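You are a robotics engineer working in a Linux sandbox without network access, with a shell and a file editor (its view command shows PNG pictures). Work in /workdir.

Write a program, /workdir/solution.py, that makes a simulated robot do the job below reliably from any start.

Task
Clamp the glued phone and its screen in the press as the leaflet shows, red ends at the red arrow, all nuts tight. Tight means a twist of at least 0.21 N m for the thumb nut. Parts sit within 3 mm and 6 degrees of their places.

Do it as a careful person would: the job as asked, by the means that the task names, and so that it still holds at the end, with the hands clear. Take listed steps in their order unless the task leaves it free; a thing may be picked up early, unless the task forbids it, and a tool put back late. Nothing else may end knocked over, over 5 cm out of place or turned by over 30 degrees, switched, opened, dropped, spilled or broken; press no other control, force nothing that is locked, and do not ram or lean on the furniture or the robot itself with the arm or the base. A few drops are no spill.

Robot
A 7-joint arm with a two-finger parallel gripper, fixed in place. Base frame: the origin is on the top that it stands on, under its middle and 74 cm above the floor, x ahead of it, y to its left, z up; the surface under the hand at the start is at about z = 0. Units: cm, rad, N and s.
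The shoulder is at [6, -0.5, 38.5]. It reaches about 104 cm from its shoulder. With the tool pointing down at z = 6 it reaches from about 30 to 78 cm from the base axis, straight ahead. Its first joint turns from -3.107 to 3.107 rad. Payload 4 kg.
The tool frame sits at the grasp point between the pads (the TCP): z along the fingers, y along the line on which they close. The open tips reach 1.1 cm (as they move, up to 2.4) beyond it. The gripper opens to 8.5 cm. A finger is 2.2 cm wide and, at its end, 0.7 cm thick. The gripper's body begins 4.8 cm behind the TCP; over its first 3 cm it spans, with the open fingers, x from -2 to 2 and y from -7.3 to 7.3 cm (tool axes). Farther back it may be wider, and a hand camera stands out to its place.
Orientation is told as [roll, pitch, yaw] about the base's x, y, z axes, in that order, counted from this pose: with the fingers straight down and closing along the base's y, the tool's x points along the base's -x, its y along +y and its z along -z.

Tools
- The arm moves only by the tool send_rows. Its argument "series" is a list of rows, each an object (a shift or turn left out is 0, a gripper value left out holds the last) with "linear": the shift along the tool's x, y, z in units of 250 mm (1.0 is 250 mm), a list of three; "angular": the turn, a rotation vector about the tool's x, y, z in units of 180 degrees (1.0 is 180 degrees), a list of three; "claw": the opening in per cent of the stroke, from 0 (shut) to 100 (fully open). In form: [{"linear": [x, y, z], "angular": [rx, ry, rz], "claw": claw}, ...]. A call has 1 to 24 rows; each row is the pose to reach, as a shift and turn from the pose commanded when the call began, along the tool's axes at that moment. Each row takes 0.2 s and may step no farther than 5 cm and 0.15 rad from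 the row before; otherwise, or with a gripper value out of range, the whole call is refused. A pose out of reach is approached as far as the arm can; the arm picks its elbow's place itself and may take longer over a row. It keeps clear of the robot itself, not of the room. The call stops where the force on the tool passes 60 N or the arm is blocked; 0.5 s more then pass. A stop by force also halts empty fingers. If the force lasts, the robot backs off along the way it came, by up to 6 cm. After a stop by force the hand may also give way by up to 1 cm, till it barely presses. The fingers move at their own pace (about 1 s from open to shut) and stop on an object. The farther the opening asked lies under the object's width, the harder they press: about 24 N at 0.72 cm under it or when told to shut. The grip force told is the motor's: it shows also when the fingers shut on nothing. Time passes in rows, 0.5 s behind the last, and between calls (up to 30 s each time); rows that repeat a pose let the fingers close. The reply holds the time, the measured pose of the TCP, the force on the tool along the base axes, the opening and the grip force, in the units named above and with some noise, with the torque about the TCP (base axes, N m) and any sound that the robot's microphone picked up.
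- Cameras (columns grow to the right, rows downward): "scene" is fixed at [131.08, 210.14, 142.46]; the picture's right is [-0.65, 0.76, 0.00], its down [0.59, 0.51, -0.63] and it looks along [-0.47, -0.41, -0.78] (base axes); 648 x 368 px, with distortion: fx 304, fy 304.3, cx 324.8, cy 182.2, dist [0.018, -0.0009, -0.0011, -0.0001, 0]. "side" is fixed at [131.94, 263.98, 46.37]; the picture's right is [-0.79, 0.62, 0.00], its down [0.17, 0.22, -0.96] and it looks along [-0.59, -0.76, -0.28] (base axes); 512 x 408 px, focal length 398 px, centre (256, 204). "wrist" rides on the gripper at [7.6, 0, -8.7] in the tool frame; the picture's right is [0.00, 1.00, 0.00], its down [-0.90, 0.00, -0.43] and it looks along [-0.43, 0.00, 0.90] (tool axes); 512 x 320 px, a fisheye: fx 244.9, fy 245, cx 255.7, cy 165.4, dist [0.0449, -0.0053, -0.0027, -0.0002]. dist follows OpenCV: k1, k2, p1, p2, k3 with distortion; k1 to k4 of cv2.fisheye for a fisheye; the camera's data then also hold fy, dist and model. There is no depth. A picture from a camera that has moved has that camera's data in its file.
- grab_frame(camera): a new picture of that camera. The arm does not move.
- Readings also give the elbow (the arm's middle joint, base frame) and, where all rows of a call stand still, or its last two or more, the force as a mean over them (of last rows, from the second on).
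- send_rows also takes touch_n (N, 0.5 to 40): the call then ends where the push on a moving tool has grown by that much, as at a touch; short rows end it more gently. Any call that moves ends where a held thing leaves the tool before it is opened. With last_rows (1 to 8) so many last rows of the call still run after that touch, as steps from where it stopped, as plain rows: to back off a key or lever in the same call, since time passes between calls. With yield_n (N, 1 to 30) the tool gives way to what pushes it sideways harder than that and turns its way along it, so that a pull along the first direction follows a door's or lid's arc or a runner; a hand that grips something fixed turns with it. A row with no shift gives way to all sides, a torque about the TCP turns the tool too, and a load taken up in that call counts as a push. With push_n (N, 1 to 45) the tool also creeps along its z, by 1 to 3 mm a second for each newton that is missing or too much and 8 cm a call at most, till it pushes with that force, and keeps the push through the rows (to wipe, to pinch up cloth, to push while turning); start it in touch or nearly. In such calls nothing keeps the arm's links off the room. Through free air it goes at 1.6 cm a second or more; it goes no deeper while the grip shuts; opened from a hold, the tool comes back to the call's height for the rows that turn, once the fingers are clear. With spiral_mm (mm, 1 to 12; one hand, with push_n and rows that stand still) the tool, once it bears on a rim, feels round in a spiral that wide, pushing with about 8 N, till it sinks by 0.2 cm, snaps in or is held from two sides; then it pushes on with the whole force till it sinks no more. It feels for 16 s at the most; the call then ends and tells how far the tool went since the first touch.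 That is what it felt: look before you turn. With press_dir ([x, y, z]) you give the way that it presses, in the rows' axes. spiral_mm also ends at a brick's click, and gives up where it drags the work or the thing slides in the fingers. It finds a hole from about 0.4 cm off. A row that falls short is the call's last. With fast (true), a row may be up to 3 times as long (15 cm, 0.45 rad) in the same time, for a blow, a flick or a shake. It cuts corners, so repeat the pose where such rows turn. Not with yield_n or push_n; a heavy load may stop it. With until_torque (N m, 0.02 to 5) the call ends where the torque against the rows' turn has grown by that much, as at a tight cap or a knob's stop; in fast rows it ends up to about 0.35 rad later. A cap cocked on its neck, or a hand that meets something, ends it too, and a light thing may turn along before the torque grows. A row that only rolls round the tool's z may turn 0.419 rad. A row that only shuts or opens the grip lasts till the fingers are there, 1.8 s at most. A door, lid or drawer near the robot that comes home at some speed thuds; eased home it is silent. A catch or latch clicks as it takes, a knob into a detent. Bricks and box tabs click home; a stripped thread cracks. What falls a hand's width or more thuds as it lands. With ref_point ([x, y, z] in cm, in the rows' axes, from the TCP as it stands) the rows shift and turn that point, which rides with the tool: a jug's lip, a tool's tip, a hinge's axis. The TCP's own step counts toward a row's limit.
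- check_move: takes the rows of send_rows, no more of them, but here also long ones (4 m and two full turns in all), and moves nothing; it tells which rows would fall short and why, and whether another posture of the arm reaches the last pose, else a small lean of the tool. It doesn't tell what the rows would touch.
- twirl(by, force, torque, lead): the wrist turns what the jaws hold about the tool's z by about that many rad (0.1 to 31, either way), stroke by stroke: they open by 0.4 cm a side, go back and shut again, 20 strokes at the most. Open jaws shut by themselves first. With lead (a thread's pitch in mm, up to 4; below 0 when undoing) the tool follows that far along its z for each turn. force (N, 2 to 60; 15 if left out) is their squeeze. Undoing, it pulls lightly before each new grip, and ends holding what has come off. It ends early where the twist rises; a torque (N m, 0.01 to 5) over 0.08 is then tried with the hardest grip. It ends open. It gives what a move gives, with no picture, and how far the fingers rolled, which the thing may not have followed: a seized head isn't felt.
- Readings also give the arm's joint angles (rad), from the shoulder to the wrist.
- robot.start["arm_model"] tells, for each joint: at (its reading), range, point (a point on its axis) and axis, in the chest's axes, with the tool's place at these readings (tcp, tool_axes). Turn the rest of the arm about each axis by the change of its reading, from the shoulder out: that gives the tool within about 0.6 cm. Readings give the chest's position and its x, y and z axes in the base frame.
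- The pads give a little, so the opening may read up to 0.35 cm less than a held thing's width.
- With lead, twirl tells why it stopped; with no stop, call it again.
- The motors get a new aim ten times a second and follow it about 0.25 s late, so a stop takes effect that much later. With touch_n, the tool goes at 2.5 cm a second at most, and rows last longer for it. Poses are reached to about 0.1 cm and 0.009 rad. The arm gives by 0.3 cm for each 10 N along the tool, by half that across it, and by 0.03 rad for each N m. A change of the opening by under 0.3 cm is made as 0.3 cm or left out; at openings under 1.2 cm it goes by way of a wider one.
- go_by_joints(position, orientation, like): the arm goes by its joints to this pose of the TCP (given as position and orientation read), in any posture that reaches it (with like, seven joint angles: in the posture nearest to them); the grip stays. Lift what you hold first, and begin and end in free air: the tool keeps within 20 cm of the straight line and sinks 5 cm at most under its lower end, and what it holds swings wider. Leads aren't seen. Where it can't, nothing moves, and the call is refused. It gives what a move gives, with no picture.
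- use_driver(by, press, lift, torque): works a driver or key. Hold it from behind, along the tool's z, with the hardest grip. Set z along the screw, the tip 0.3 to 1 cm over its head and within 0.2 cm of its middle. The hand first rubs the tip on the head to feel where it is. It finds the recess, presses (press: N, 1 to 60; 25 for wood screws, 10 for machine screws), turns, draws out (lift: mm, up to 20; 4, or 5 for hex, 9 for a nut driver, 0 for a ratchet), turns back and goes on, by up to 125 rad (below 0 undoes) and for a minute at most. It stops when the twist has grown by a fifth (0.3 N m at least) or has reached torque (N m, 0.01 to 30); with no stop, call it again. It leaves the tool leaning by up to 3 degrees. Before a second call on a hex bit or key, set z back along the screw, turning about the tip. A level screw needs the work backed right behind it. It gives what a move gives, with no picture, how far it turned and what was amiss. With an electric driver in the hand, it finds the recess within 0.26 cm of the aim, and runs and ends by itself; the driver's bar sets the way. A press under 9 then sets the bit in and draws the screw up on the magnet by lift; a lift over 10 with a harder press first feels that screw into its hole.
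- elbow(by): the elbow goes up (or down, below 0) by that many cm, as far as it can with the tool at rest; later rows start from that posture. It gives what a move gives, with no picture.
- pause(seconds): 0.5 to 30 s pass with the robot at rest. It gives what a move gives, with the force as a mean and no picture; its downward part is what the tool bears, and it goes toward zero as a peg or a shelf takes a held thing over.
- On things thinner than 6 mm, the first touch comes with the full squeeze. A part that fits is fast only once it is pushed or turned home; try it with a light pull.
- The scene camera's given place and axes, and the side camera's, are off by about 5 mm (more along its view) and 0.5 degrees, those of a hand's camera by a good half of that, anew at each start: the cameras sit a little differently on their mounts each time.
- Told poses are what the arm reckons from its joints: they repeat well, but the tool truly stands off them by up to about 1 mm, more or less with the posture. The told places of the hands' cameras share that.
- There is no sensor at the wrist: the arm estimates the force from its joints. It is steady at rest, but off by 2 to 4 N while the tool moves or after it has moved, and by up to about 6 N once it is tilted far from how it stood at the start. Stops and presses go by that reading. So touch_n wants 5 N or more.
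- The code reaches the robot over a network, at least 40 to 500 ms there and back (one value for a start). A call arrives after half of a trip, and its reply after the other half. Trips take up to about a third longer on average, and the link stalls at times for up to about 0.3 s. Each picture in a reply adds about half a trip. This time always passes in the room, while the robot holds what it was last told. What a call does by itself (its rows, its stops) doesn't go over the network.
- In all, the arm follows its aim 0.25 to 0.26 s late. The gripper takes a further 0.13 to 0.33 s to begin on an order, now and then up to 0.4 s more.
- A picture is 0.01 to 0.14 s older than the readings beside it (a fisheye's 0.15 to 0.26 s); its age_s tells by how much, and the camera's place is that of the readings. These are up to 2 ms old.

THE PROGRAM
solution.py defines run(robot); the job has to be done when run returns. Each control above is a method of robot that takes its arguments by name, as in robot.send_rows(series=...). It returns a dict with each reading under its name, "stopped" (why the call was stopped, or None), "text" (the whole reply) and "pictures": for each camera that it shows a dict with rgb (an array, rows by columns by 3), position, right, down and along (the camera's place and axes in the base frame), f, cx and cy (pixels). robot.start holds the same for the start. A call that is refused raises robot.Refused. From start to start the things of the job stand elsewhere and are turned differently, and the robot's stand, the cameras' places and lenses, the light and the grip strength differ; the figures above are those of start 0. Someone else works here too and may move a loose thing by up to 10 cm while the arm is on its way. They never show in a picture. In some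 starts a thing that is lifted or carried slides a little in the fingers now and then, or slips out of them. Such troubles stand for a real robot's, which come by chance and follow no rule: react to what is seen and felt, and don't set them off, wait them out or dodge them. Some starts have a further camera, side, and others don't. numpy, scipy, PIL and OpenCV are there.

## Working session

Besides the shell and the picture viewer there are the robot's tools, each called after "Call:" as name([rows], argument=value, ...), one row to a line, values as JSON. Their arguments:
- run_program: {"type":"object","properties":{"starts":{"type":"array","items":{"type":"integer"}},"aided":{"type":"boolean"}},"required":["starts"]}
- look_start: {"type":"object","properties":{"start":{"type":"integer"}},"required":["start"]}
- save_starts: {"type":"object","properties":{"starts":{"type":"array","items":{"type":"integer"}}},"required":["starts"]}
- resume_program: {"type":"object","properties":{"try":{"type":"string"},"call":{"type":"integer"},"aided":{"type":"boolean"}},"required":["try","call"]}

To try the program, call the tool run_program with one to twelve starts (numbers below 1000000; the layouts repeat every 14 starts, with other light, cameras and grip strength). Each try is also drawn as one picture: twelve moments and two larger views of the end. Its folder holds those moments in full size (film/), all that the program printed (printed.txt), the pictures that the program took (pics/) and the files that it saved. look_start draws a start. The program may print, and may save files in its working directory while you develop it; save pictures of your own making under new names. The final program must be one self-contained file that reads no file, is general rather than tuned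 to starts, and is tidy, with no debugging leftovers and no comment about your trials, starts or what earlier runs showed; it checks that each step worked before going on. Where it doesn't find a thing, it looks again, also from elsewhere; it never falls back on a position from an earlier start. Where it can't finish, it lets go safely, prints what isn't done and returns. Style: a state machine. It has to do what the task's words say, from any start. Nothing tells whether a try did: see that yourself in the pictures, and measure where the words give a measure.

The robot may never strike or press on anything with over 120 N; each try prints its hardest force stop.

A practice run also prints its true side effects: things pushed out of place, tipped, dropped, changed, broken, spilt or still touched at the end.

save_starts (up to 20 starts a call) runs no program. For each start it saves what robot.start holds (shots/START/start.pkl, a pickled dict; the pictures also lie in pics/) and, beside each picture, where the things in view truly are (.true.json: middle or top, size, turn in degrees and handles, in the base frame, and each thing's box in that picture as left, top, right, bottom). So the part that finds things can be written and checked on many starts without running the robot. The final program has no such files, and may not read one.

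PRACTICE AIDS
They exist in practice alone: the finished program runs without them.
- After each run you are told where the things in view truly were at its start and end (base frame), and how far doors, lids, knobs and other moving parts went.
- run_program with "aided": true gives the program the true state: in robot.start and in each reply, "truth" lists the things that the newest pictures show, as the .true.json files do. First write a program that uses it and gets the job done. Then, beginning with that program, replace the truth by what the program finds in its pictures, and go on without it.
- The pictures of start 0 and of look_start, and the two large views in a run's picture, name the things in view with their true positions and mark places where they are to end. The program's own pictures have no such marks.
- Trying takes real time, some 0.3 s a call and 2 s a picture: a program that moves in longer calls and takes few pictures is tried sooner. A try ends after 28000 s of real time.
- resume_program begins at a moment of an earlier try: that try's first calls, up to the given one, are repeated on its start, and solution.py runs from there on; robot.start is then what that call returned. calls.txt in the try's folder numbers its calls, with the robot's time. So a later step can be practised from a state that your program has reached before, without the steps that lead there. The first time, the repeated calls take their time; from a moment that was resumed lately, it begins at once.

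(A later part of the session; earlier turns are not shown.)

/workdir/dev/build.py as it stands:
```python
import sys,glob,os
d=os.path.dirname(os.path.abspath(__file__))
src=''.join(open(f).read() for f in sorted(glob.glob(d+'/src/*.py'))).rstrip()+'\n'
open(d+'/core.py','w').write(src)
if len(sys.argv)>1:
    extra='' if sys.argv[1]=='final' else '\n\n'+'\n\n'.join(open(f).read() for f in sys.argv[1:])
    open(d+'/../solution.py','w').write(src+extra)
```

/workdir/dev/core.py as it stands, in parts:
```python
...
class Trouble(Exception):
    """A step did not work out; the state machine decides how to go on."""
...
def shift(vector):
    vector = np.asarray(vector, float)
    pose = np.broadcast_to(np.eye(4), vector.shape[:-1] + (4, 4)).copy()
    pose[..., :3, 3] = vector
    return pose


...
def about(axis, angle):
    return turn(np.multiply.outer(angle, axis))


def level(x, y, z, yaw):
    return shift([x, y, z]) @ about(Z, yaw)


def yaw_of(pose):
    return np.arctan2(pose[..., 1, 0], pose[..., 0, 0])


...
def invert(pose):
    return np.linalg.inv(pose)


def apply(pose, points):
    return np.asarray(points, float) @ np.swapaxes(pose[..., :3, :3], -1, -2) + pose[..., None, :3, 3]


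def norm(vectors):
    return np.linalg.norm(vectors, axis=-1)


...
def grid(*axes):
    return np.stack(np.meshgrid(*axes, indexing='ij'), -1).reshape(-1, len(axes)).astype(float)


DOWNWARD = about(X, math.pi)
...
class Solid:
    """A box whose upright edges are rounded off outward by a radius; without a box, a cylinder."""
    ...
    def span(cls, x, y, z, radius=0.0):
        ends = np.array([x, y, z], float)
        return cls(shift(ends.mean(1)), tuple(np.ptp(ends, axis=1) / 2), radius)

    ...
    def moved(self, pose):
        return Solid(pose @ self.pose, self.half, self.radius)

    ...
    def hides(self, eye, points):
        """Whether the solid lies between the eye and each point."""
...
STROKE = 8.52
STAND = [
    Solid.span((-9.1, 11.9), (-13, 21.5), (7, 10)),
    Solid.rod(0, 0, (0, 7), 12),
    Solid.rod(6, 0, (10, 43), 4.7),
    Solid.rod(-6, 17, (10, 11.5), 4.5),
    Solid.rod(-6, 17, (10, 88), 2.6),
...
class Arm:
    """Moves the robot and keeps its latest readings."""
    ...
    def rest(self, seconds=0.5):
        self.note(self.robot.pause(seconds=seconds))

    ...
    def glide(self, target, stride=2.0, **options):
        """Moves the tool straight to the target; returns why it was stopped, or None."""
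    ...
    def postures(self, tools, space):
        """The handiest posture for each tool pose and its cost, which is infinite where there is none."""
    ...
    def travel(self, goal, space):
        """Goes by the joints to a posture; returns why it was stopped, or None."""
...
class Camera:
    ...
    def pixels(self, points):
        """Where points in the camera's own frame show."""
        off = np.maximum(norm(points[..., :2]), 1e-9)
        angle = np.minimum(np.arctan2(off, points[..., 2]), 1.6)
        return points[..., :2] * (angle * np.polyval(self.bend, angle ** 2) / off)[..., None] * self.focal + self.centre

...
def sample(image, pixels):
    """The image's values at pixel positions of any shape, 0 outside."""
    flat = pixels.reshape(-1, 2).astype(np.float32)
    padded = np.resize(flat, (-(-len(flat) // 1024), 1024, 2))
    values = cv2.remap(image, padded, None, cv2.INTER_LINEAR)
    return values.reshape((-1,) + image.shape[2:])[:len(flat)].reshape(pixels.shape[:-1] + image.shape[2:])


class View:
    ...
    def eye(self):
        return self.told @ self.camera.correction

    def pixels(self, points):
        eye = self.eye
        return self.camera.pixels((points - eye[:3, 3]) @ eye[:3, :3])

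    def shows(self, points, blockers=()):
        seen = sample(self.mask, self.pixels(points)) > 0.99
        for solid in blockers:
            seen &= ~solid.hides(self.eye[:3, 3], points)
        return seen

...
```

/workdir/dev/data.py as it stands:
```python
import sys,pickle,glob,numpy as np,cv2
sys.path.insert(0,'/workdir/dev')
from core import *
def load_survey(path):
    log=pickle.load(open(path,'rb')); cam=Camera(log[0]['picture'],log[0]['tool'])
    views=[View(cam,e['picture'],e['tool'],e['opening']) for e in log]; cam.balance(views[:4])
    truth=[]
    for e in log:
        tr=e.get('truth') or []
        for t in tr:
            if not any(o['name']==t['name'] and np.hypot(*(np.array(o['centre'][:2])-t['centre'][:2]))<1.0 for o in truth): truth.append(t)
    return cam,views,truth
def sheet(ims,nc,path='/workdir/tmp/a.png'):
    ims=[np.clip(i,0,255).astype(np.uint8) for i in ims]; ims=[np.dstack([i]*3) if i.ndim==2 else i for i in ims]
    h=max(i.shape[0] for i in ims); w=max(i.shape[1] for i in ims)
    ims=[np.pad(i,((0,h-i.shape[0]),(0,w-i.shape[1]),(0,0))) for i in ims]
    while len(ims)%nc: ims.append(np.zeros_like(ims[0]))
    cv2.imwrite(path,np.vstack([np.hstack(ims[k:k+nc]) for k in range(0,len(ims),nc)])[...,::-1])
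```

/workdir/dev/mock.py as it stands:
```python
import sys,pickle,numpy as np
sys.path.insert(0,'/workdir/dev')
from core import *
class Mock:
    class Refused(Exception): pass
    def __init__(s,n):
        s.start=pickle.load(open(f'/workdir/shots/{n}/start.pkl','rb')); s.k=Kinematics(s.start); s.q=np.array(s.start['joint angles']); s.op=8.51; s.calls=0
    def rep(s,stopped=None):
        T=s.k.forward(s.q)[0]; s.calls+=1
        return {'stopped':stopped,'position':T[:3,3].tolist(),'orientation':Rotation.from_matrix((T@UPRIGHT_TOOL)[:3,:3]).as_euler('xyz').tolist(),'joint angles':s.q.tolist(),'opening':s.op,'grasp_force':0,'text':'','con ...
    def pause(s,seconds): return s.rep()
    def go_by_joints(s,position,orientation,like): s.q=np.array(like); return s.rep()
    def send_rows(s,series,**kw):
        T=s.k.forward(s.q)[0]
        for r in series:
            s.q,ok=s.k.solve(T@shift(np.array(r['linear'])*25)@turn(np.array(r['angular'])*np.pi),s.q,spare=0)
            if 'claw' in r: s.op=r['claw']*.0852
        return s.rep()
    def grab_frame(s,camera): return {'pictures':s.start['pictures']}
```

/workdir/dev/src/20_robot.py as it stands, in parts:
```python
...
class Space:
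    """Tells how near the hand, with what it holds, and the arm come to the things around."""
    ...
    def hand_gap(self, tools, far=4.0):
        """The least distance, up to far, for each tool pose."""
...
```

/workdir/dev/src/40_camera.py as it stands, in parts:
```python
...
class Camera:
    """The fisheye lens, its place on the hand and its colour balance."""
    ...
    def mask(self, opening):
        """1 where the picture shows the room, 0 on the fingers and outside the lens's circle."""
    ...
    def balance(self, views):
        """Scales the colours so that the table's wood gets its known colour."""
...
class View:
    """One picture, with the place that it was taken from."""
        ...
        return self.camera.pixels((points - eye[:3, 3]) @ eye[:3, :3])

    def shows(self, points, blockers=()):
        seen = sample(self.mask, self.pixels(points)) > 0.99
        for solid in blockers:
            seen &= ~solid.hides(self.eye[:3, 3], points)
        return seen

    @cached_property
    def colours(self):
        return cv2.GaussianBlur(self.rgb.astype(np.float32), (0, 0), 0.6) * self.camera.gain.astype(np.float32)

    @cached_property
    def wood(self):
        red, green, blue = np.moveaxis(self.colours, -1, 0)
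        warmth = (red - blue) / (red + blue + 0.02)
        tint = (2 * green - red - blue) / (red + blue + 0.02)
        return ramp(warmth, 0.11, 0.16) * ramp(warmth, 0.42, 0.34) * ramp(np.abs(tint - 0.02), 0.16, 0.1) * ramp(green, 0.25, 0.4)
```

View /workdir/tmp/a.png

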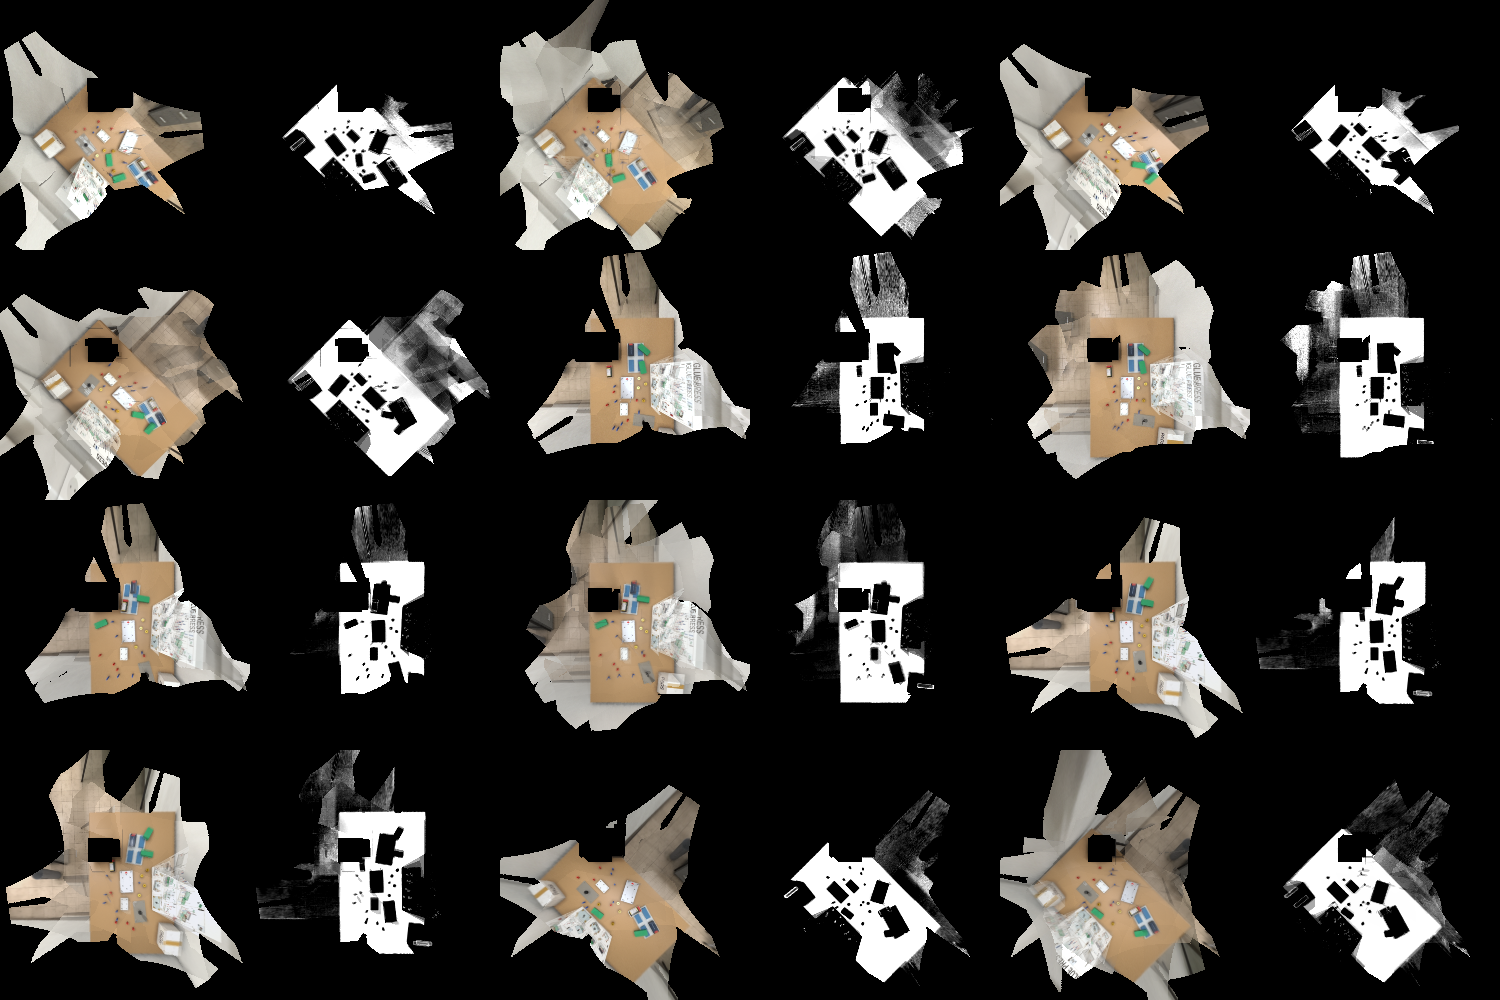

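```bash
cd /workdir; cat > tmp/t3.py <<'E'
from data import *
def outline(vs,ims=None):
    axis=np.arange(-130,150,1.0); pts=grid(axis,axis,[0]); n=len(axis)
    w=np.array([v.shows(pts,STAND)*(norm(pts-v.eye[:3,3])<135)/norm(pts-v.eye[:3,3])**2 for v in vs]); 
    col=np.array([sample(v.colours,v.pixels(pts)) for v in vs]); col=(col*w[...,None]).sum(0)/(w.sum(0)[:,None]+1e-12)
    r,g,b=cv2.GaussianBlur(col.reshape(n,n,3),(0,0),.7).transpose(2,0,1); warm=(r-b)/(r+b+.02)
    free=((warm>.195)&(warm<.36)&(g>.4)).astype(np.uint8)
    free=cv2.morphologyEx(free,cv2.MORPH_OPEN,np.ones((4,4)))
    k,lab,st,_=cv2.connectedComponentsWithStats(cv2.dilate(free,np.ones((9,9))))
    m=(lab==1+st[1:,4].argmax())&(free>0); P=pts[m.ravel()]
    yaws=np.radians(np.arange(0,90,1.)); L=apply(about(Z,-yaws),P)[...,:2]; lo,hi=np.percentile(L,(.2,99.8),axis=1); i=np.prod(hi-lo,1).argmin()
    if ims is not None: ims+=[warm*700,m*255]
    return round(math.degrees(yaws[i])),lo[i].round(),hi[i].round(),(hi-lo)[i].round()
ims=[]
for n in (0,1,2,3,5,6,7,8,9,10,11):
    cam,views,truth=load_survey(f'/workdir/runs/010_start{n}/survey.pkl')
    print(n,*outline(views[:4],ims),'|',*outline(views))
sheet(ims,6)
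E
./py tmp/t3.py
```

```text
0 63 [-34. -75.] [107.   2.] [141.  77.] | 43 [-19. -70.] [121.  13.] [140.  83.]
1 67 [-32. -68.] [101.   5.] [134.  72.] | 45 [-21. -62.] [119.  21.] [139.  83.]
2 57 [-29. -72.] [116.   4.] [144.  75.] | 43 [-19. -68.] [118.  13.] [137.  81.]
3 0 [-31.  -9.] [93. 74.] [124.  83.] | 0 [-31.  -9.] [107.  73.] [138.  82.]
5 45 [-25. -71.] [99. 10.] [123.  81.] | 45 [-40. -71.] [98. 10.] [138.  81.]
6 44 [  -7. -100.] [74. 37.] [ 81. 137.] | 45 [  -8. -100.] [74. 37.] [ 81. 137.]
7 89 [  -7. -106.] [73. 30.] [ 81. 136.] | 86 [  -5. -106.] [72. 35.] [ 78. 141.]
8 0 [-37.  -9.] [93. 74.] [130.  83.] | 0 [-36. -10.] [102.  73.] [138.  83.]
9 45 [-19. -73.] [118.   9.] [137.  82.] | 44 [-20. -71.] [119.  12.] [138.  82.]
10 86 [  -5. -100.] [75. 40.] [ 80. 140.] | 0 [-36.  -9.] [103.  74.] [139.  83.]
11 45 [-19. -72.] [119.  10.] [138.  82.] | 45 [-21. -72.] [119.  10.] [139.  82.]
```

View /workdir/tmp/a.png

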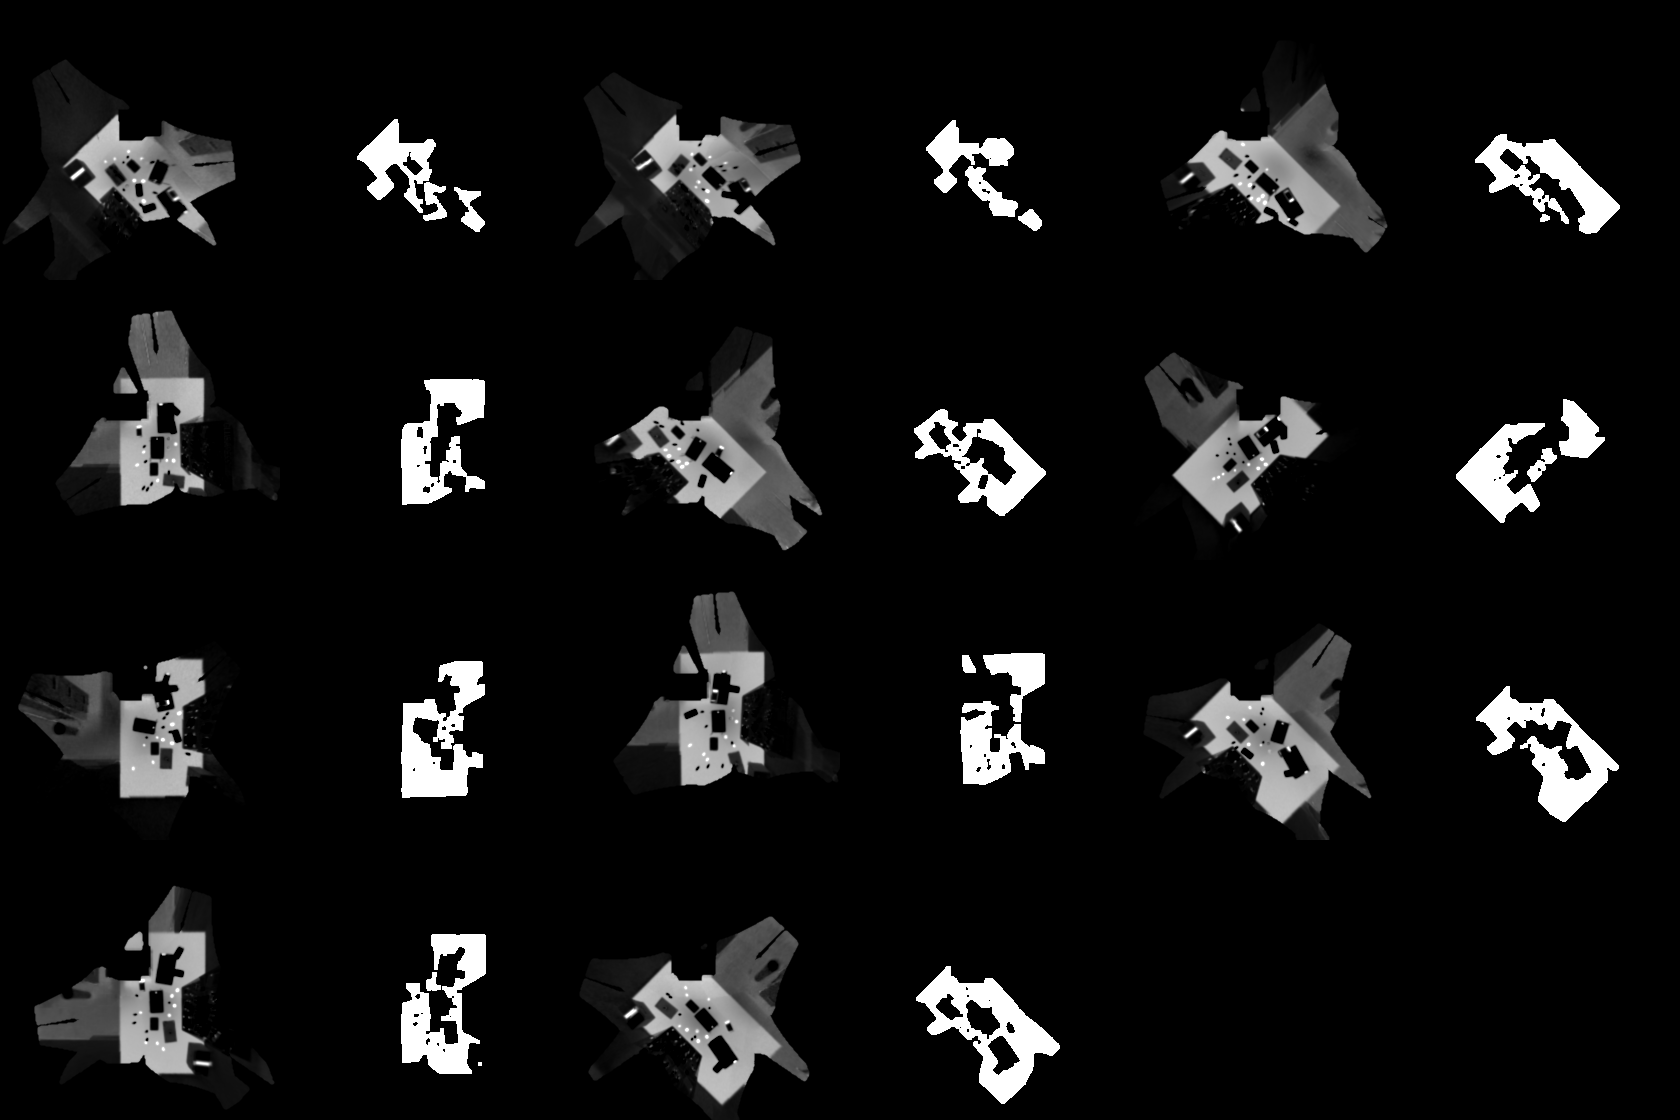

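```bash
cd /workdir; python3 - <<'E'
p='dev/src/40_camera.py'; s=open(p).read()
i=s.index("    @cached_property\n    def wood")
s=s[:i].rstrip()+"\n\n\n"
open(p,'w').write(s)
E
cat > dev/src/50_room.py <<'E'
# ---------------------------------------------------------------------------- the room

FLOOR = Solid.span((-300, 300), (-300, 300), (-50, 0))
CEILING = Solid.span((-300, 300), (-300, 300), (94, 150))
TALLEST = 28


def warmth(colours):
    return (colours[..., 0] - colours[..., 2]) / (colours[..., 0] + colours[..., 2] + 0.02)


def find_table(views):
    """The table's top as a box with the robot at its -y side, from the wood's colour and straight edges."""
    axis = np.arange(-130, 150)
    points = grid(axis, axis, [0])
    total, colours = np.zeros(len(points)), np.zeros((len(points), 3))
    for view in views:
        distance = norm(points - view.eye[:3, 3])
        weight = view.shows(points, STAND) * (distance < 135) / distance ** 2
        total += weight
        colours += weight[:, None] * sample(view.colours, view.pixels(points))
    colours = cv2.GaussianBlur((colours / (total[:, None] + 1e-12)).reshape(len(axis), -1, 3), (0, 0), 0.7)
    warm, seen = warmth(colours), cv2.erode((total > 0).astype(np.uint8).reshape(len(axis), -1), np.ones((7, 7)))
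    wood = cv2.morphologyEx(((warm > 0.195) & (warm < 0.36) & (colours[..., 1] > 0.4)).astype(np.uint8), cv2.MORPH_OPEN, np.ones((4, 4)))
    count, labels, stats, _ = cv2.connectedComponentsWithStats(cv2.dilate(wood, np.ones((13, 13))))
    if count < 2:
        raise Trouble('the table is not to be seen')
    top = labels == 1 + stats[1:, cv2.CC_STAT_AREA].argmax()
    slopes = np.stack(np.gradient(np.clip(warm, 0.08, 0.22)), -1)[top & (seen > 0)]
    places = points[(top & (seen > 0)).ravel(), :2]

    def straightness(yaw):
        normals = about(Z, yaw)[:2, :2].T
        return sum((np.bincount((places @ n + 300).astype(int), slopes @ n) ** 2).sum() for n in normals)

    yaw = max(np.radians(np.arange(0.25, 90, 0.5)), key=straightness)
    low, high = np.percentile(apply(about(Z, -yaw), points[(top & (wood > 0)).ravel()]), (0.2, 99.8), axis=0)
    pose, half = about(Z, yaw) @ shift((low + high) / 2), (high - low) / 2
    if half[1] > half[0]:
        pose, half = pose @ about(Z, math.pi / 2), half[[1, 0, 2]]
    return Solid(pose @ about(Z, math.pi * (invert(pose)[1, 3] > 0)), tuple(half))


def walls_round(table):
    """Walls are taken to stand at the table's back and at both its ends."""
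    x, y = table.half[0] - 2, table.half[1] - 3
    spans = [((-300, 300), (y, 300)), ((x, 300), (-300, 300)), ((-300, -x), (-300, 300))]
    return [Solid.span(*span, (-50, 150)).moved(table.pose) for span in spans]


E
cat > dev/collect1.py <<'E'
import pickle
def snap(arm,cam,log):
    arm.rest(); r=arm.robot.grab_frame(camera='wrist'); p=r['pictures']['wrist']
    log.append(dict(picture=p,tool=arm.pose,opening=arm.opening,joints=arm.joints,truth=r.get('truth')))
    return View(cam,p,arm.pose,arm.opening)
def run(robot):
    f=open('log.txt','w'); P=lambda *a:print(*a,file=f,flush=True)
    g0=robot.go_by_joints
    def gbj(**k):
        try: r=g0(**k)
        except robot.Refused as e: P('REFUSED',np.round(k['position'],1),np.round(k['like'],2),e); raise
        if r['stopped']: print('STOP',r['stopped'])
        return r
    robot.go_by_joints=gbj
    arm=Arm(robot); cam=Camera(robot.start['pictures']['wrist'],arm.pose); log=[]
    log.append(dict(picture=robot.start['pictures']['wrist'],tool=arm.pose,opening=arm.opening,joints=arm.joints,truth=robot.start.get('truth')))
    views=[View(cam,robot.start['pictures']['wrist'],arm.pose,arm.opening)]
    p=arm.pose[:3,3]; P(arm.glide(shift([0,0,38-p[2]])@arm.pose))
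    slab=FLOOR.moved(shift(Z*TALLEST))
    space=Space(arm.kinematics,STAND+[slab,CEILING],STROKE)
    az=np.clip(math.atan2(p[1],p[0]-6),-1,1); 
    sgn=-np.sign(arm.joints[6])
    for k in (-1,0,1):
        T=level(6+42*math.cos(az),42*math.sin(az),42,az+k*2.0*sgn)@DOWNWARD
        q,c=arm.postures(T[None],space); P(q.round(2),c,arm.travel(q[0],space))
        views.append(snap(arm,cam,log))
    cam.balance(views); used=[]
    for it in range(10):
        table=find_table(views); P(table.pose[:2,3].round(),np.degrees(yaw_of(table.pose)),np.round(table.half))
        space=Space(arm.kinematics,STAND+[slab,CEILING]+walls_round(table),STROKE)
        cells=grid(np.arange(-100,120,5),np.arange(-110,110,5),[0]); cells=cells[(table.distance(cells)<3)&(norm(cells-[6,0,0])<108)&(STAND[1].distance(cells)>1)]
        def quality(eyes):
            loc=apply(invert(eyes),cells); d=norm(loc)
            q=sample(cam.mask(STROKE),cam.pixels(loc))*np.minimum(1,(50/d)**2*eyes[:,None,2,3]/d)
            for s in STAND[:5]:
                for i in range(len(eyes)): q[i]*=~s.hides(eyes[i,:3,3],cells)
            return q
        g=grid((32,46,60,72),np.arange(-2.1,2.2,.3),np.arange(-2,2.1,1.0),(0,.45,-.45))
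        tools=about(Z,g[:,1]); tools=shift([6,0,34])@tools@shift(g[:,:1]*X)@about(Z,g[:,2])@DOWNWARD@about(Y,g[:,3])
        tools=tools[(space.hand_gap(tools)>3)&(table.distance(tools[:,:3,3]*[1,1,0])<5)]
        Q=quality(tools@cam.mount); have=quality(np.array([v.eye for v in views])).sum(0)
        gain=(np.minimum(Q,np.maximum(0,2-have))*np.exp(-have)).sum(1)
        for u in used: gain[norm(tools[:,:3,3]-u)<8]=0
        top=np.argsort(-gain)[:60]; qs,cost=arm.postures(tools[top],space); b=(gain[top]/(1+.5*cost)).argmax(); used.append(tools[top[b],:3,3])
        P('gain',gain[top[b]].round(1),cost[b].round(2),len(tools),used[-1].round(),np.percentile(have,[2,10,50]).round(2))
        try: P(arm.travel(qs[b],space),np.abs(arm.joints-qs[b]).max().round(3))
        except Trouble as e: P(e,qs[b].round(2)); print('noway'); continue
        views.append(snap(arm,cam,log))
    pickle.dump(log,open('survey.pkl','wb'))
E
python3 dev/build.py dev/collect1.py
cat > tmp/t3.py <<'E'
from data import *
for n in (0,1,2,3,5,6,7,8,9,10,11):
    cam,views,truth=load_survey(f'/workdir/runs/010_start{n}/survey.pkl')
    for vs in (views[:4],views):
        t=find_table(vs); print(n,np.degrees(yaw_of(t.pose)).round(1),invert(t.pose)[:2,3].round(),np.round(t.half[:2]),end=' | ')
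    print()
E
./py tmp/t3.py; cd tmp; time ../py -c "
import sys; sys.path[:0]=['/workdir']
from mock import Mock; import solution; solution.run(Mock(4))"; cat log.txt | head -20
```

```text
0 -135.2 [ 50. -32.] [69. 40.] | 0 -135.2 [ 50. -31.] [69. 42.] | 
1 -135.2 [ 49. -22.] [68. 41.] | 1 -134.8 [ 49. -21.] [70. 42.] | 
2 -135.2 [ 50. -30.] [68. 40.] | 2 -135.2 [ 49. -30.] [69. 41.] | 
3 -0.3 [-31. -33.] [62. 41.] | 3 -0.3 [-38. -32.] [69. 41.] | 
5 -135.2 [ 37. -30.] [62. 40.] | 5 -134.8 [ 29. -31.] [69. 40.] | 
6 -44.8 [-32. -33.] [69. 41.] | 6 -44.8 [-32. -33.] [69. 41.] | 
7 0.2 [-39. -32.] [67. 41.] | 7 0.2 [-38. -32.] [68. 41.] | 
8 -0.3 [-28. -33.] [65. 41.] | 8 0.8 [-33. -32.] [69. 42.] | 
9 -135.2 [ 50. -31.] [69. 41.] | 9 -135.8 [ 49. -30.] [69. 41.] | 
10 -0.3 [-33. -33.] [70. 42.] | 10 0.8 [-34. -32.] [70. 42.] | 
11 -135.2 [ 50. -31.] [69. 41.] | 11 -134.8 [ 49. -32.] [70. 41.] | 
None
[[ 1.    0.27  0.    1.5  -0.    1.38  2.  ]] [0.13186324] None
[[ 1.    0.27  0.    1.5  -0.    1.38  0.  ]] [0.13149344] None
[[ 1.    0.27  0.    1.5  -0.    1.38 -2.  ]] [0.13178975] None
[21. 32.] -89.75000000000003 [41. 26.  0.]
gain 33.6 0.2 141 [35. 36. 34.] [0.   0.   2.57]
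None 0.0
[21. 32.] -89.75000000000003 [41. 26.  0.]
gain 27.5 0.2 141 [23. 43. 34.] [0.   0.   3.22]
None 0.0
[21. 32.] -89.75000000000003 [41. 26.  0.]
gain 23.9 0.0 141 [28. 56. 34.] [0.   0.   3.86]
None 0.0
[21. 32.] -89.75000000000003 [41. 26.  0.]
gain 29.4 0.73 141 [26. 25. 34.] [0.  0.  4.5]
None 0.0
[21. 32.] -89.75000000000003 [41. 26.  0.]
gain 28.4 0.81 141 [32. 18. 34.] [0.   0.   5.15]
None 0.0
[21. 32.] -89.75000000000003 [41. 26.  0.]
real	0m11.978s
user	0m11.924s
sys	0m0.248s
```

Call:
run_program(starts=[4,12,13,16,28,29,19,21], aided=true)

```text
start 4: the program ran to its end; ended at 94 s after 50 calls; force stops 0; side effects: none; picture: runs/011_start4/film.png
truly, at the start (base frame, cm): press base middle [31.2, 18.4, 4.1], turned -127.0 degrees; silicone pad middle [-3.9, 47.0, 0.5], turned 62.0 degrees; glued phone middle [10.7, 23.5, 1.6], turned 0.0 degrees; new screen middle [-4.7, 23.6, 1.3], turned 0.0 degrees; silicone pad middle [10.8, 39.7, 1.2], turned -54.0 degrees; clear press plate middle [69.6, 43.3, 1.9], turned -28.0 degrees; stop peg middle [43.1, 41.3, 1.9], turned -154.0 degrees; stop peg middle [36.1, 46.4, 1.9], turned 106.0 degrees; spring bush middle [51.4, 32.0, 0.7], turned 133.0 degrees; spring bush middle [67.5, 24.6, 0.7], turned 36.0 degrees; spring bush middle [62.7, 26.6, 0.7], turned -37.0 degrees; thumb nut middle [17.4, 46.2, 0.8], turned -46.0 degrees; thumb nut middle [27.9, 37.1, 0.8], turned 161.0 degrees; thumb nut middle [23.2, 46.8, 0.8], turned -58.0 degrees; thumb nut middle [34.0, 42.0, 0.8], turned 17.0 degrees; press leaflet middle [32.8, 60.8, 13.3], turned -2.0 degrees
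truly, at the end (base frame, cm): press base middle [31.2, 18.4, 4.1], turned -127.0 degrees; silicone pad middle [-3.9, 47.0, 0.5], turned 62.0 degrees; glued phone middle [10.7, 23.5, 1.6], turned 0.0 degrees; new screen middle [-4.7, 23.6, 1.3], turned 0.0 degrees; silicone pad middle [10.8, 39.7, 1.2], turned -54.0 degrees; clear press plate middle [69.6, 43.3, 1.9], turned -28.0 degrees; stop peg middle [77.3, 24.3, 1.9], turned -154.0 degrees; stop peg middle [69.6, 8.6, 1.9], turned -42.0 degrees; stop peg middle [63.8, 15.1, 1.9], turned 36.0 degrees; stop peg middle [49.7, 16.3, 1.9], turned 23.0 degrees; spring bush middle [54.1, 0.8, 0.7], turned -39.0 degrees; spring bush middle [51.4, 32.0, 0.7], turned 133.0 degrees; spring bush middle [67.5, 24.6, 0.7], turned 36.0 degrees; spring bush middle [62.7, 26.6, 0.7], turned -37.0 degrees; thumb nut middle [27.9, 37.1, 0.8], turned 161.0 degrees; thumb nut middle [34.0, 42.0, 0.8], turned 17.0 degrees
noway

start 12: the program ran to its end; ended at 119 s after 54 calls; force stops 0; side effects: none; picture: runs/011_start12/film.png
truly, at the start (base frame, cm): press base middle [48.8, -10.6, 4.1], turned -45.0 degrees; silicone pad middle [42.8, 20.1, 0.5], turned 118.0 degrees; glued phone middle [35.1, 10.7, 1.6], turned 139.0 degrees; new screen middle [20.2, 19.8, 1.3], turned 135.0 degrees; silicone pad middle [22.3, -16.9, 0.5], turned -42.0 degrees; clear press plate middle [82.7, -27.5, 1.9], turned 122.0 degrees; stop peg middle [62.0, -6.3, 1.9], turned 71.0 degrees; stop peg middle [40.1, -17.2, 1.9], turned -53.0 degrees; stop peg middle [63.4, -9.7, 1.9], turned 107.0 degrees; stop peg middle [77.4, -12.0, 1.9], turned 44.0 degrees; stop peg middle [84.4, -46.2, 1.9], turned -82.0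 degrees; stop peg middle [55.0, -43.9, 1.9], turned 82.0 degrees; spring bush middle [73.4, -43.5, 0.7], turned 136.0 degrees; spring bush middle [61.0, -57.2, 0.7], turned -33.0 degrees; spring bush middle [67.1, -7.2, 0.7], turned -4.0 degrees; spring bush middle [59.5, -46.8, 0.7], turned -106.0 degrees
truly, at the end (base frame, cm): press base middle [48.8, -10.6, 4.1], turned -45.0 degrees; silicone pad middle [42.8, 20.1, 0.5], turned 118.0 degrees; glued phone middle [35.1, 10.7, 1.6], turned 139.0 degrees; new screen middle [20.2, 19.8, 1.3], turned 135.0 degrees; silicone pad middle [22.3, -16.9, 0.5], turned -42.0 degrees; clear press plate middle [82.7, -27.5, 1.9], turned 122.0 degrees; stop peg middle [62.0, -6.3, 1.9], turned 71.0 degrees; stop peg middle [40.1, -17.2, 1.9], turned -53.0 degrees; stop peg middle [63.4, -9.7, 1.9], turned 107.0 degrees; stop peg middle [77.4, -12.0, 1.9], turned 44.0 degrees; stop peg middle [84.4, -46.2, 1.9], turned -82.0 degrees; stop peg middle [55.0, -43.9, 1.9], turned 82.0 degrees; spring bush middle [73.4, -43.5, 0.7], turned 136.0 degrees; spring bush middle [61.0, -57.2, 0.7], turned -33.0 degrees; spring bush middle [67.1, -7.2, 0.7], turned -4.0 degrees; spring bush middle [59.5, -46.8, 0.7], turned -106.0 degrees

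start 13: the program ran to its end; ended at 116 s after 52 calls; force stops 1, the hardest at 60 N; side effects: none; picture: runs/011_start13/film.png
truly, at the start (base frame, cm): press base middle [56.7, -27.2, 4.1], turned 53.0 degrees; silicone pad middle [20.4, -19.1, 1.7], turned -98.0 degrees; glued phone middle [35.4, -29.0, 1.6], turned 78.0 degrees; new screen middle [17.1, -29.9, 1.3], turned 5.0 degrees; silicone pad middle [32.5, -10.5, 0.8], turned 141.0 degrees; clear press plate middle [97.9, -3.0, 1.9], turned -46.0 degrees; stop peg middle [77.1, -10.9, 1.9], turned 100.0 degrees; stop peg middle [56.5, -9.8, 1.9], turned -170.0 degrees; stop peg middle [58.0, -5.4, 1.9], turned 164.0 degrees; stop peg middle [72.5, 3.2, 1.9], turned 12.0 degrees; stop peg middle [82.4, -12.6, 1.9], turned -7.0 degrees; stop peg middle [95.4, -28.5, 1.9], turned 126.0 degrees; spring bush middle [69.7, -10.9, 0.7], turned -163.0 degrees; spring bush middle [70.9, -30.0, 0.7], turned -156.0 degrees; thumb nut middle [54.7, 1.2, 0.8], turned 14.0 degrees; thumb nut middle [63.4, -5.0, 0.8], turned 124.0 degrees
truly, at the end (base frame, cm): press base middle [56.7, -27.2, 4.1], turned 53.0 degrees; silicone pad middle [20.4, -19.1, 1.7], turned -98.0 degrees; glued phone middle [35.4, -29.0, 1.6], turned 78.0 degrees; new screen middle [17.1, -29.9, 1.3], turned 5.0 degrees; silicone pad middle [32.5, -10.5, 0.8], turned 141.0 degrees; clear press plate middle [97.9, -3.0, 1.9], turned -46.0 degrees; stop peg middle [72.5, 3.2, 1.9], turned 12.0 degrees; stop peg middle [95.4, -28.5, 1.9], turned 126.0 degrees; spring bush middle [70.9, -30.0, 0.7], turned -156.0 degrees; spring bush middle [84.8, -34.7, 0.7], turned -86.0 degrees; spring bush middle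 [80.6, -28.4, 0.7], turned 122.0 degrees; thumb nut middle [54.7, 1.2, 0.8], turned 14.0 degrees; thumb nut middle [70.1, -6.1, 0.8], turned -67.0 degrees; stacking board middle [24.4, -24.8, 0.6], turned 5.0 degrees
STOP the force on the tool passed its limit at 60 N (the readings are from after the stop); the commanded pose is now the measured one
STOP the arm was blocked (hand on something outside); the commanded pose is now the measured one
STOP the arm was blocked (hand on something outside); the commanded pose is now the measured one

start 16: the program ran to its end; ended at 117 s after 50 calls; force stops 0; side effects: none; picture: runs/011_start16/film.png
truly, at the start (base frame, cm): press base middle [53.4, 17.2, 4.1], turned -133.0 degrees; silicone pad middle [81.6, 19.8, 0.5], turned 63.0 degrees; glued phone middle [64.7, 38.3, 1.6], turned -148.0 degrees; new screen middle [91.0, 42.0, 0.9], turned 53.0 degrees; silicone pad middle [69.4, 30.7, 1.7], turned -148.0 degrees; clear press plate middle [28.3, -19.1, 1.9], turned -130.0 degrees; stop peg middle [48.6, 26.5, 1.9], turned -142.0 degrees; stop peg middle [25.8, -1.4, 1.9], turned -145.0 degrees; stop peg middle [64.7, -0.6, 1.9], turned 50.0 degrees; stop peg middle [55.6, 4.7, 1.9], turned 124.0 degrees; stop peg middle [44.0, -12.0, 1.9], turned 77.0 degrees; stop peg middle [45.6, 0.5, 1.9], turned 163.0 degrees; spring bush middle [67.9, 1.2, 0.7], turned -127.0 degrees; spring bush middle [14.1, -6.8, 0.7], turned 62.0 degrees; spring bush middle [39.0, 16.8, 0.7], turned 30.0 degrees; spring bush middle [53.1, -9.9, 0.7], turned -106.0 degrees
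truly, at the end (base frame, cm): press base middle [53.4, 17.2, 4.1], turned -133.0 degrees; silicone pad middle [81.6, 19.8, 0.5], turned 63.0 degrees; glued phone middle [64.7, 38.3, 1.6], turned -148.0 degrees; new screen middle [91.0, 42.0, 0.9], turned 53.0 degrees; silicone pad middle [69.4, 30.7, 1.7], turned -148.0 degrees; clear press plate middle [28.3, -19.1, 1.9], turned -130.0 degrees; stop peg middle [44.0, -12.0, 1.9], turned 77.0 degrees; pad carton middle [43.5, -46.3, 4.5], turned -141.0 degrees

start 28: the program ran to its end; ended at 114 s after 50 calls; force stops 0; side effects: none; picture: runs/011_start28/film.png
truly, at the start (base frame, cm): press base middle [42.2, 27.0, 4.1], turned 155.0 degrees; silicone pad middle [77.2, 18.4, 0.5], turned -71.0 degrees; glued phone middle [63.9, 40.1, 1.6], turned -144.0 degrees; new screen middle [76.3, 49.1, 1.3], turned -144.0 degrees; silicone pad middle [59.8, 8.4, 0.5], turned -173.0 degrees; clear press plate middle [44.6, -15.0, 1.9], turned -143.0 degrees; stop peg middle [27.4, -3.6, 1.9], turned -179.0 degrees; stop peg middle [58.7, -7.5, 1.9], turned -164.0 degrees; stop peg middle [32.8, 19.2, 1.9], turned -171.0 degrees; stop peg middle [32.6, -7.7, 1.9], turned 136.0 degrees; spring bush middle [31.5, -24.8, 0.7], turned 8.0 degrees; spring bush middle [28.7, 10.7, 0.7], turned -165.0 degrees; spring bush middle [21.4, -2.2, 0.7], turned 137.0 degrees; spring bush middle [28.8, -15.8, 0.7], turned -162.0 degrees; thumb nut middle [50.8, 12.1, 0.8], turned 100.0 degrees; thumb nut middle [54.9, -4.0, 0.8], turned -17.0 degrees
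truly, at the end (base frame, cm): press base middle [42.2, 27.0, 4.1], turned 155.0 degrees; silicone pad middle [77.2, 18.4, 0.5], turned -71.0 degrees; glued phone middle [63.9, 40.1, 1.6], turned -144.0 degrees; new screen middle [76.3, 49.1, 1.3], turned -144.0 degrees; silicone pad middle [59.8, 8.4, 0.5], turned -173.0 degrees; clear press plate middle [44.6, -15.0, 1.9], turned -143.0 degrees; stop peg middle [58.7, -7.5, 1.9], turned -164.0 degrees; stop peg middle [61.5, 21.9, 1.9], turned -136.0 degrees; stop peg middle [73.2, 8.9, 1.9], turned -46.0 degrees; stop peg middle [32.6, -7.7, 1.9], turned 136.0 degrees; spring bush middle [31.5, -24.8, 0.7], turned 8.0 degrees; spring bush middle [28.8, -15.8, 0.7], turned -162.0 degrees; thumb nut middle [70.4, 12.8, 0.8], turned 120.0 degrees; thumb nut middle [50.8, 12.1, 0.8], turned 100.0 degrees; thumb nut middle [54.9, -4.0, 0.8], turned -17.0 degrees; thumb nut middle [50.2, 3.3, 0.8], turned -141.0 degrees

start 29: the program ran to its end; ended at 111 s after 49 calls; force stops 0; side effects: none; picture: runs/011_start29/film.png
truly, at the start (base frame, cm): press base middle [47.6, 22.7, 4.1], turned -135.0 degrees; silicone pad middle [77.2, 49.1, 1.4], turned -36.0 degrees; glued phone middle [54.4, 51.7, 1.6], turned -149.0 degrees; new screen middle [67.7, 59.5, 1.3], turned -149.0 degrees; silicone pad middle [64.0, 37.3, 1.1], turned -100.0 degrees; clear press plate middle [35.2, -11.5, 1.9], turned -39.0 degrees; stop peg middle [37.2, 42.0, 1.9], turned 144.0 degrees; stop peg middle [36.0, 28.2, 1.9], turned -3.0 degrees; stop peg middle [58.1, 11.5, 1.9], turned 56.0 degrees; stop peg middle [40.4, 31.3, 1.9], turned 126.0 degrees; stop peg middle [35.9, 2.9, 1.9], turned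 49.0 degrees; stop peg middle [15.2, 8.2, 1.9], turned -96.0 degrees; spring bush middle [32.3, 34.5, 0.7], turned -113.0 degrees; spring bush middle [26.4, 19.6, 0.7], turned -129.0 degrees; spring bush middle [56.4, 5.4, 0.7], turned 132.0 degrees; spring bush middle [23.9, 1.3, 0.7], turned 22.0 degrees
truly, at the end (base frame, cm): press base middle [47.6, 22.7, 4.1], turned -135.0 degrees; silicone pad middle [77.2, 49.1, 1.4], turned -36.0 degrees; glued phone middle [54.4, 51.7, 1.6], turned -149.0 degrees; new screen middle [67.7, 59.5, 1.3], turned -149.0 degrees; silicone pad middle [64.0, 37.3, 1.1], turned -100.0 degrees; clear press plate middle [35.2, -11.5, 1.9], turned -39.0 degrees; stop peg middle [37.2, 42.0, 1.9], turned 144.0 degrees; stop peg middle [36.0, 28.2, 1.9], turned -3.0 degrees; stop peg middle [58.1, 11.5, 1.9], turned 56.0 degrees; stop peg middle [40.4, 31.3, 1.9], turned 126.0 degrees; spring bush middle [32.3, 34.5, 0.7], turned -113.0 degrees; spring bush middle [26.4, 19.6, 0.7], turned -129.0 degrees; spring bush middle [56.4, 5.4, 0.7], turned 132.0 degrees; thumb nut middle [69.8, 16.3, 0.8], turned 85.0 degrees; thumb nut middle [60.1, 16.6, 0.8], turned 127.0 degrees; thumb nut middle [51.3, 7.6, 0.8], turned -167.0 degrees
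noway

start 19: the program ran to its end; ended at 139 s after 57 calls; force stops 0; side effects: none; picture: runs/011_start19/film.png
truly, at the start (base frame, cm): press base middle [38.2, 5.4, 4.1], turned -32.0 degrees; silicone pad middle [58.9, 22.8, 1.7], turned 42.0 degrees; glued phone middle [41.1, 29.0, 1.0], turned -28.0 degrees; new screen middle [58.8, 36.3, 1.3], turned -130.0 degrees; silicone pad middle [70.6, 11.6, 0.5], turned 163.0 degrees; clear press plate middle [25.8, -31.9, 1.9], turned -143.0 degrees; stop peg middle [33.7, -13.8, 1.9], turned 69.0 degrees; stop peg middle [13.9, -6.8, 1.9], turned 38.0 degrees; stop peg middle [16.0, -26.9, 1.9], turned -174.0 degrees; stop peg middle [20.3, 8.0, 1.9], turned 67.0 degrees; stop peg middle [12.2, -32.1, 1.9], turned -46.0 degrees; stop peg middle [49.5, -16.7, 1.9], turned -15.0 degrees; spring bush middle [38.3, -11.3, 0.7], turned -110.0 degrees; spring bush middle [39.2, -25.0, 0.7], turned -38.0 degrees; spring bush middle [7.9, -14.4, 0.7], turned 30.0 degrees; thumb nut middle [52.7, -3.6, 0.8], turned 115.0 degrees
truly, at the end (base frame, cm): press base middle [38.2, 5.4, 4.1], turned -32.0 degrees; silicone pad middle [58.9, 22.8, 1.7], turned 42.0 degrees; glued phone middle [41.1, 29.0, 1.0], turned -28.0 degrees; new screen middle [58.8, 36.3, 1.3], turned -130.0 degrees; silicone pad middle [70.6, 11.6, 0.5], turned 163.0 degrees; clear press plate middle [25.8, -31.9, 1.9], turned -143.0 degrees; stop peg middle [33.7, -13.8, 1.9], turned 69.0 degrees; stop peg middle [20.3, 8.0, 1.9], turned 67.0 degrees; stop peg middle [49.5, -16.7, 1.9], turned -15.0 degrees; spring bush middle [38.3, -11.3, 0.7], turned -110.0 degrees; spring bush middle [39.2, -25.0,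 0.7], turned -38.0 degrees; thumb nut middle [52.7, -3.6, 0.8], turned 115.0 degrees; thumb nut middle [56.0, -8.2, 0.8], turned 9.0 degrees; thumb nut middle [45.2, -21.4, 0.8], turned -140.0 degrees; thumb nut middle [51.0, -11.9, 0.8], turned -58.0 degrees

start 21: the program ran to its end; ended at 116 s after 56 calls; force stops 0; side effects: none; picture: runs/011_start21/film.png
truly, at the start (base frame, cm): press base middle [35.9, 13.8, 4.1], turned -100.0 degrees; silicone pad middle [-1.2, 40.9, 1.3], turned 99.0 degrees; glued phone middle [13.7, 32.0, 1.6], turned -79.0 degrees; new screen middle [-11.7, 35.8, 1.0], turned -21.0 degrees; silicone pad middle [45.7, 45.8, 0.5], turned -162.0 degrees; clear press plate middle [68.2, 35.4, 1.9], turned -2.0 degrees; stop peg middle [28.6, 32.2, 1.9], turned 153.0 degrees; stop peg middle [37.4, 31.4, 1.9], turned -73.0 degrees; stop peg middle [62.9, 55.1, 1.9], turned 154.0 degrees; stop peg middle [41.8, 38.3, 1.9], turned 174.0 degrees; stop peg middle [24.4, 35.2, 1.9], turned -40.0 degrees; stop peg middle [47.1, 15.7, 1.9], turned -122.0 degrees; spring bush middle [71.6, 22.5, 0.7], turned 63.0 degrees; spring bush middle [54.7, 13.5, 0.7], turned -7.0 degrees; spring bush middle [77.8, 2.9, 0.7], turned -170.0 degrees; spring bush middle [47.2, 26.4, 0.7], turned 113.0 degrees
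truly, at the end (base frame, cm): press base middle [35.9, 13.8, 4.1], turned -100.0 degrees; silicone pad middle [-1.2, 40.9, 1.3], turned 99.0 degrees; glued phone middle [13.7, 32.0, 1.6], turned -79.0 degrees; new screen middle [-11.7, 35.8, 1.0], turned -21.0 degrees; silicone pad middle [45.7, 45.8, 0.5], turned -162.0 degrees; clear press plate middle [68.2, 35.4, 1.9], turned -2.0 degrees; thumb nut middle [23.5, 47.4, 0.8], turned 33.0 degrees; thumb nut middle [34.2, 41.2, 0.8], turned 4.0 degrees; thumb nut middle [49.3, 31.8, 0.8], turned -18.0 degrees; thumb nut middle [52.7, 40.9, 0.8], turned -152.0 degrees; stacking board middle [5.4, 32.3, 0.6], turned 12.0 degrees
```

```bash
cd /workdir; cat runs/011_start13/log.txt | cut -c1-200; grep -h -B1 -A1 "REFUSED\|no free" runs/011_start{4,29,12,19,21}/log.txt | cut -c1-220 | head -30; ./py - <<'E'
from data import *
cam,views,truth=load_survey('/workdir/runs/011_start13/survey.pkl')
sheet([cv2.resize(v.rgb,None,fx=.75,fy=.75) for v in views],4)
E
```

```text
None
[[-0.15  0.27  0.    1.5  -0.    1.38 -2.  ]] [0.] None
[[-0.15  0.27  0.    1.5  -0.    1.38  0.  ]] [0.] None
[[-0.15  0.27  0.    1.5  -0.    1.38  2.  ]] [0.] None
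[ 58. -13.] 178.75 [68. 41.  0.]
gain 53.8 0.0 358 [ 75. -21.  34.] [0.   0.24 0.91]
None 0.015
[ 58. -13.] 179.75 [69. 41.  0.]
gain 46.7 0.0 360 [ 18. -30.  34.] [0.  0.3 1.3]
None 0.136
[ 58. -13.] 179.75 [69. 41.  0.]
gain 25.0 0.0 361 [26. 25. 34.] [0.   0.65 1.58]
the force on the tool passed its limit at 60 N (the readings are from after the stop); the commanded pose is now the measured one 0.193
[ 58. -17.] 179.75 [69. 37.  0.]
gain 15.9 0.0 317 [78.  0. 34.] [0.   0.96 1.77]
None 0.008
[ 58. -16.] 179.75 [69. 38.  0.]
gain 13.3 0.0 332 [  8. -32.  34.] [0.   1.16 2.11]
None 0.068
[ 58. -16.] 179.75 [69. 38.  0.]
gain 4.0 0.0 332 [ 65. -41.  34.] [0.   1.55 2.35]
None 0.013
[ 58. -16.] 179.75 [69. 38.  0.]
gain 4.1 0.0 332 [44. 26. 34.] [0.   1.72 2.67]
the arm was blocked (hand on something outside); the commanded pose is now the measured one 0.316
[ 58. -16.] 179.75 [69. 38.  0.]
gain 2.4 0.0 332 [32. 18. 34.] [0.   1.89 2.87]
the arm was blocked (hand on something outside); the commanded pose is now the measured one 0.393
[ 58. -16.] 179.75 [69. 38.  0.]
gain 1.1 0.0 332 [50. 14. 34.] [0.   1.92 3.12]
None 0.032
[ 58. -18.] 179.75 [69. 36.  0.]
gain 0.9 0.0 302 [ 26. -25.  34.] [0.   2.1  3.34]
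None 0.19
gain 1.9 0.41 397 [-1. 31. 34.] [1.21 1.82 2.9 ]
there is no free way for the arm [-2.5  -0.61  1.45  2.    0.63  1.29  0.25]
--
gain 12.6 0.41 370 [-1. 31. 34.] [0.   1.22 2.06]
there is no free way for the arm [-2.51 -0.61  1.45  2.    0.63  1.29  0.25]
[50. 20.] -135.25 [70. 42.  0.]
```

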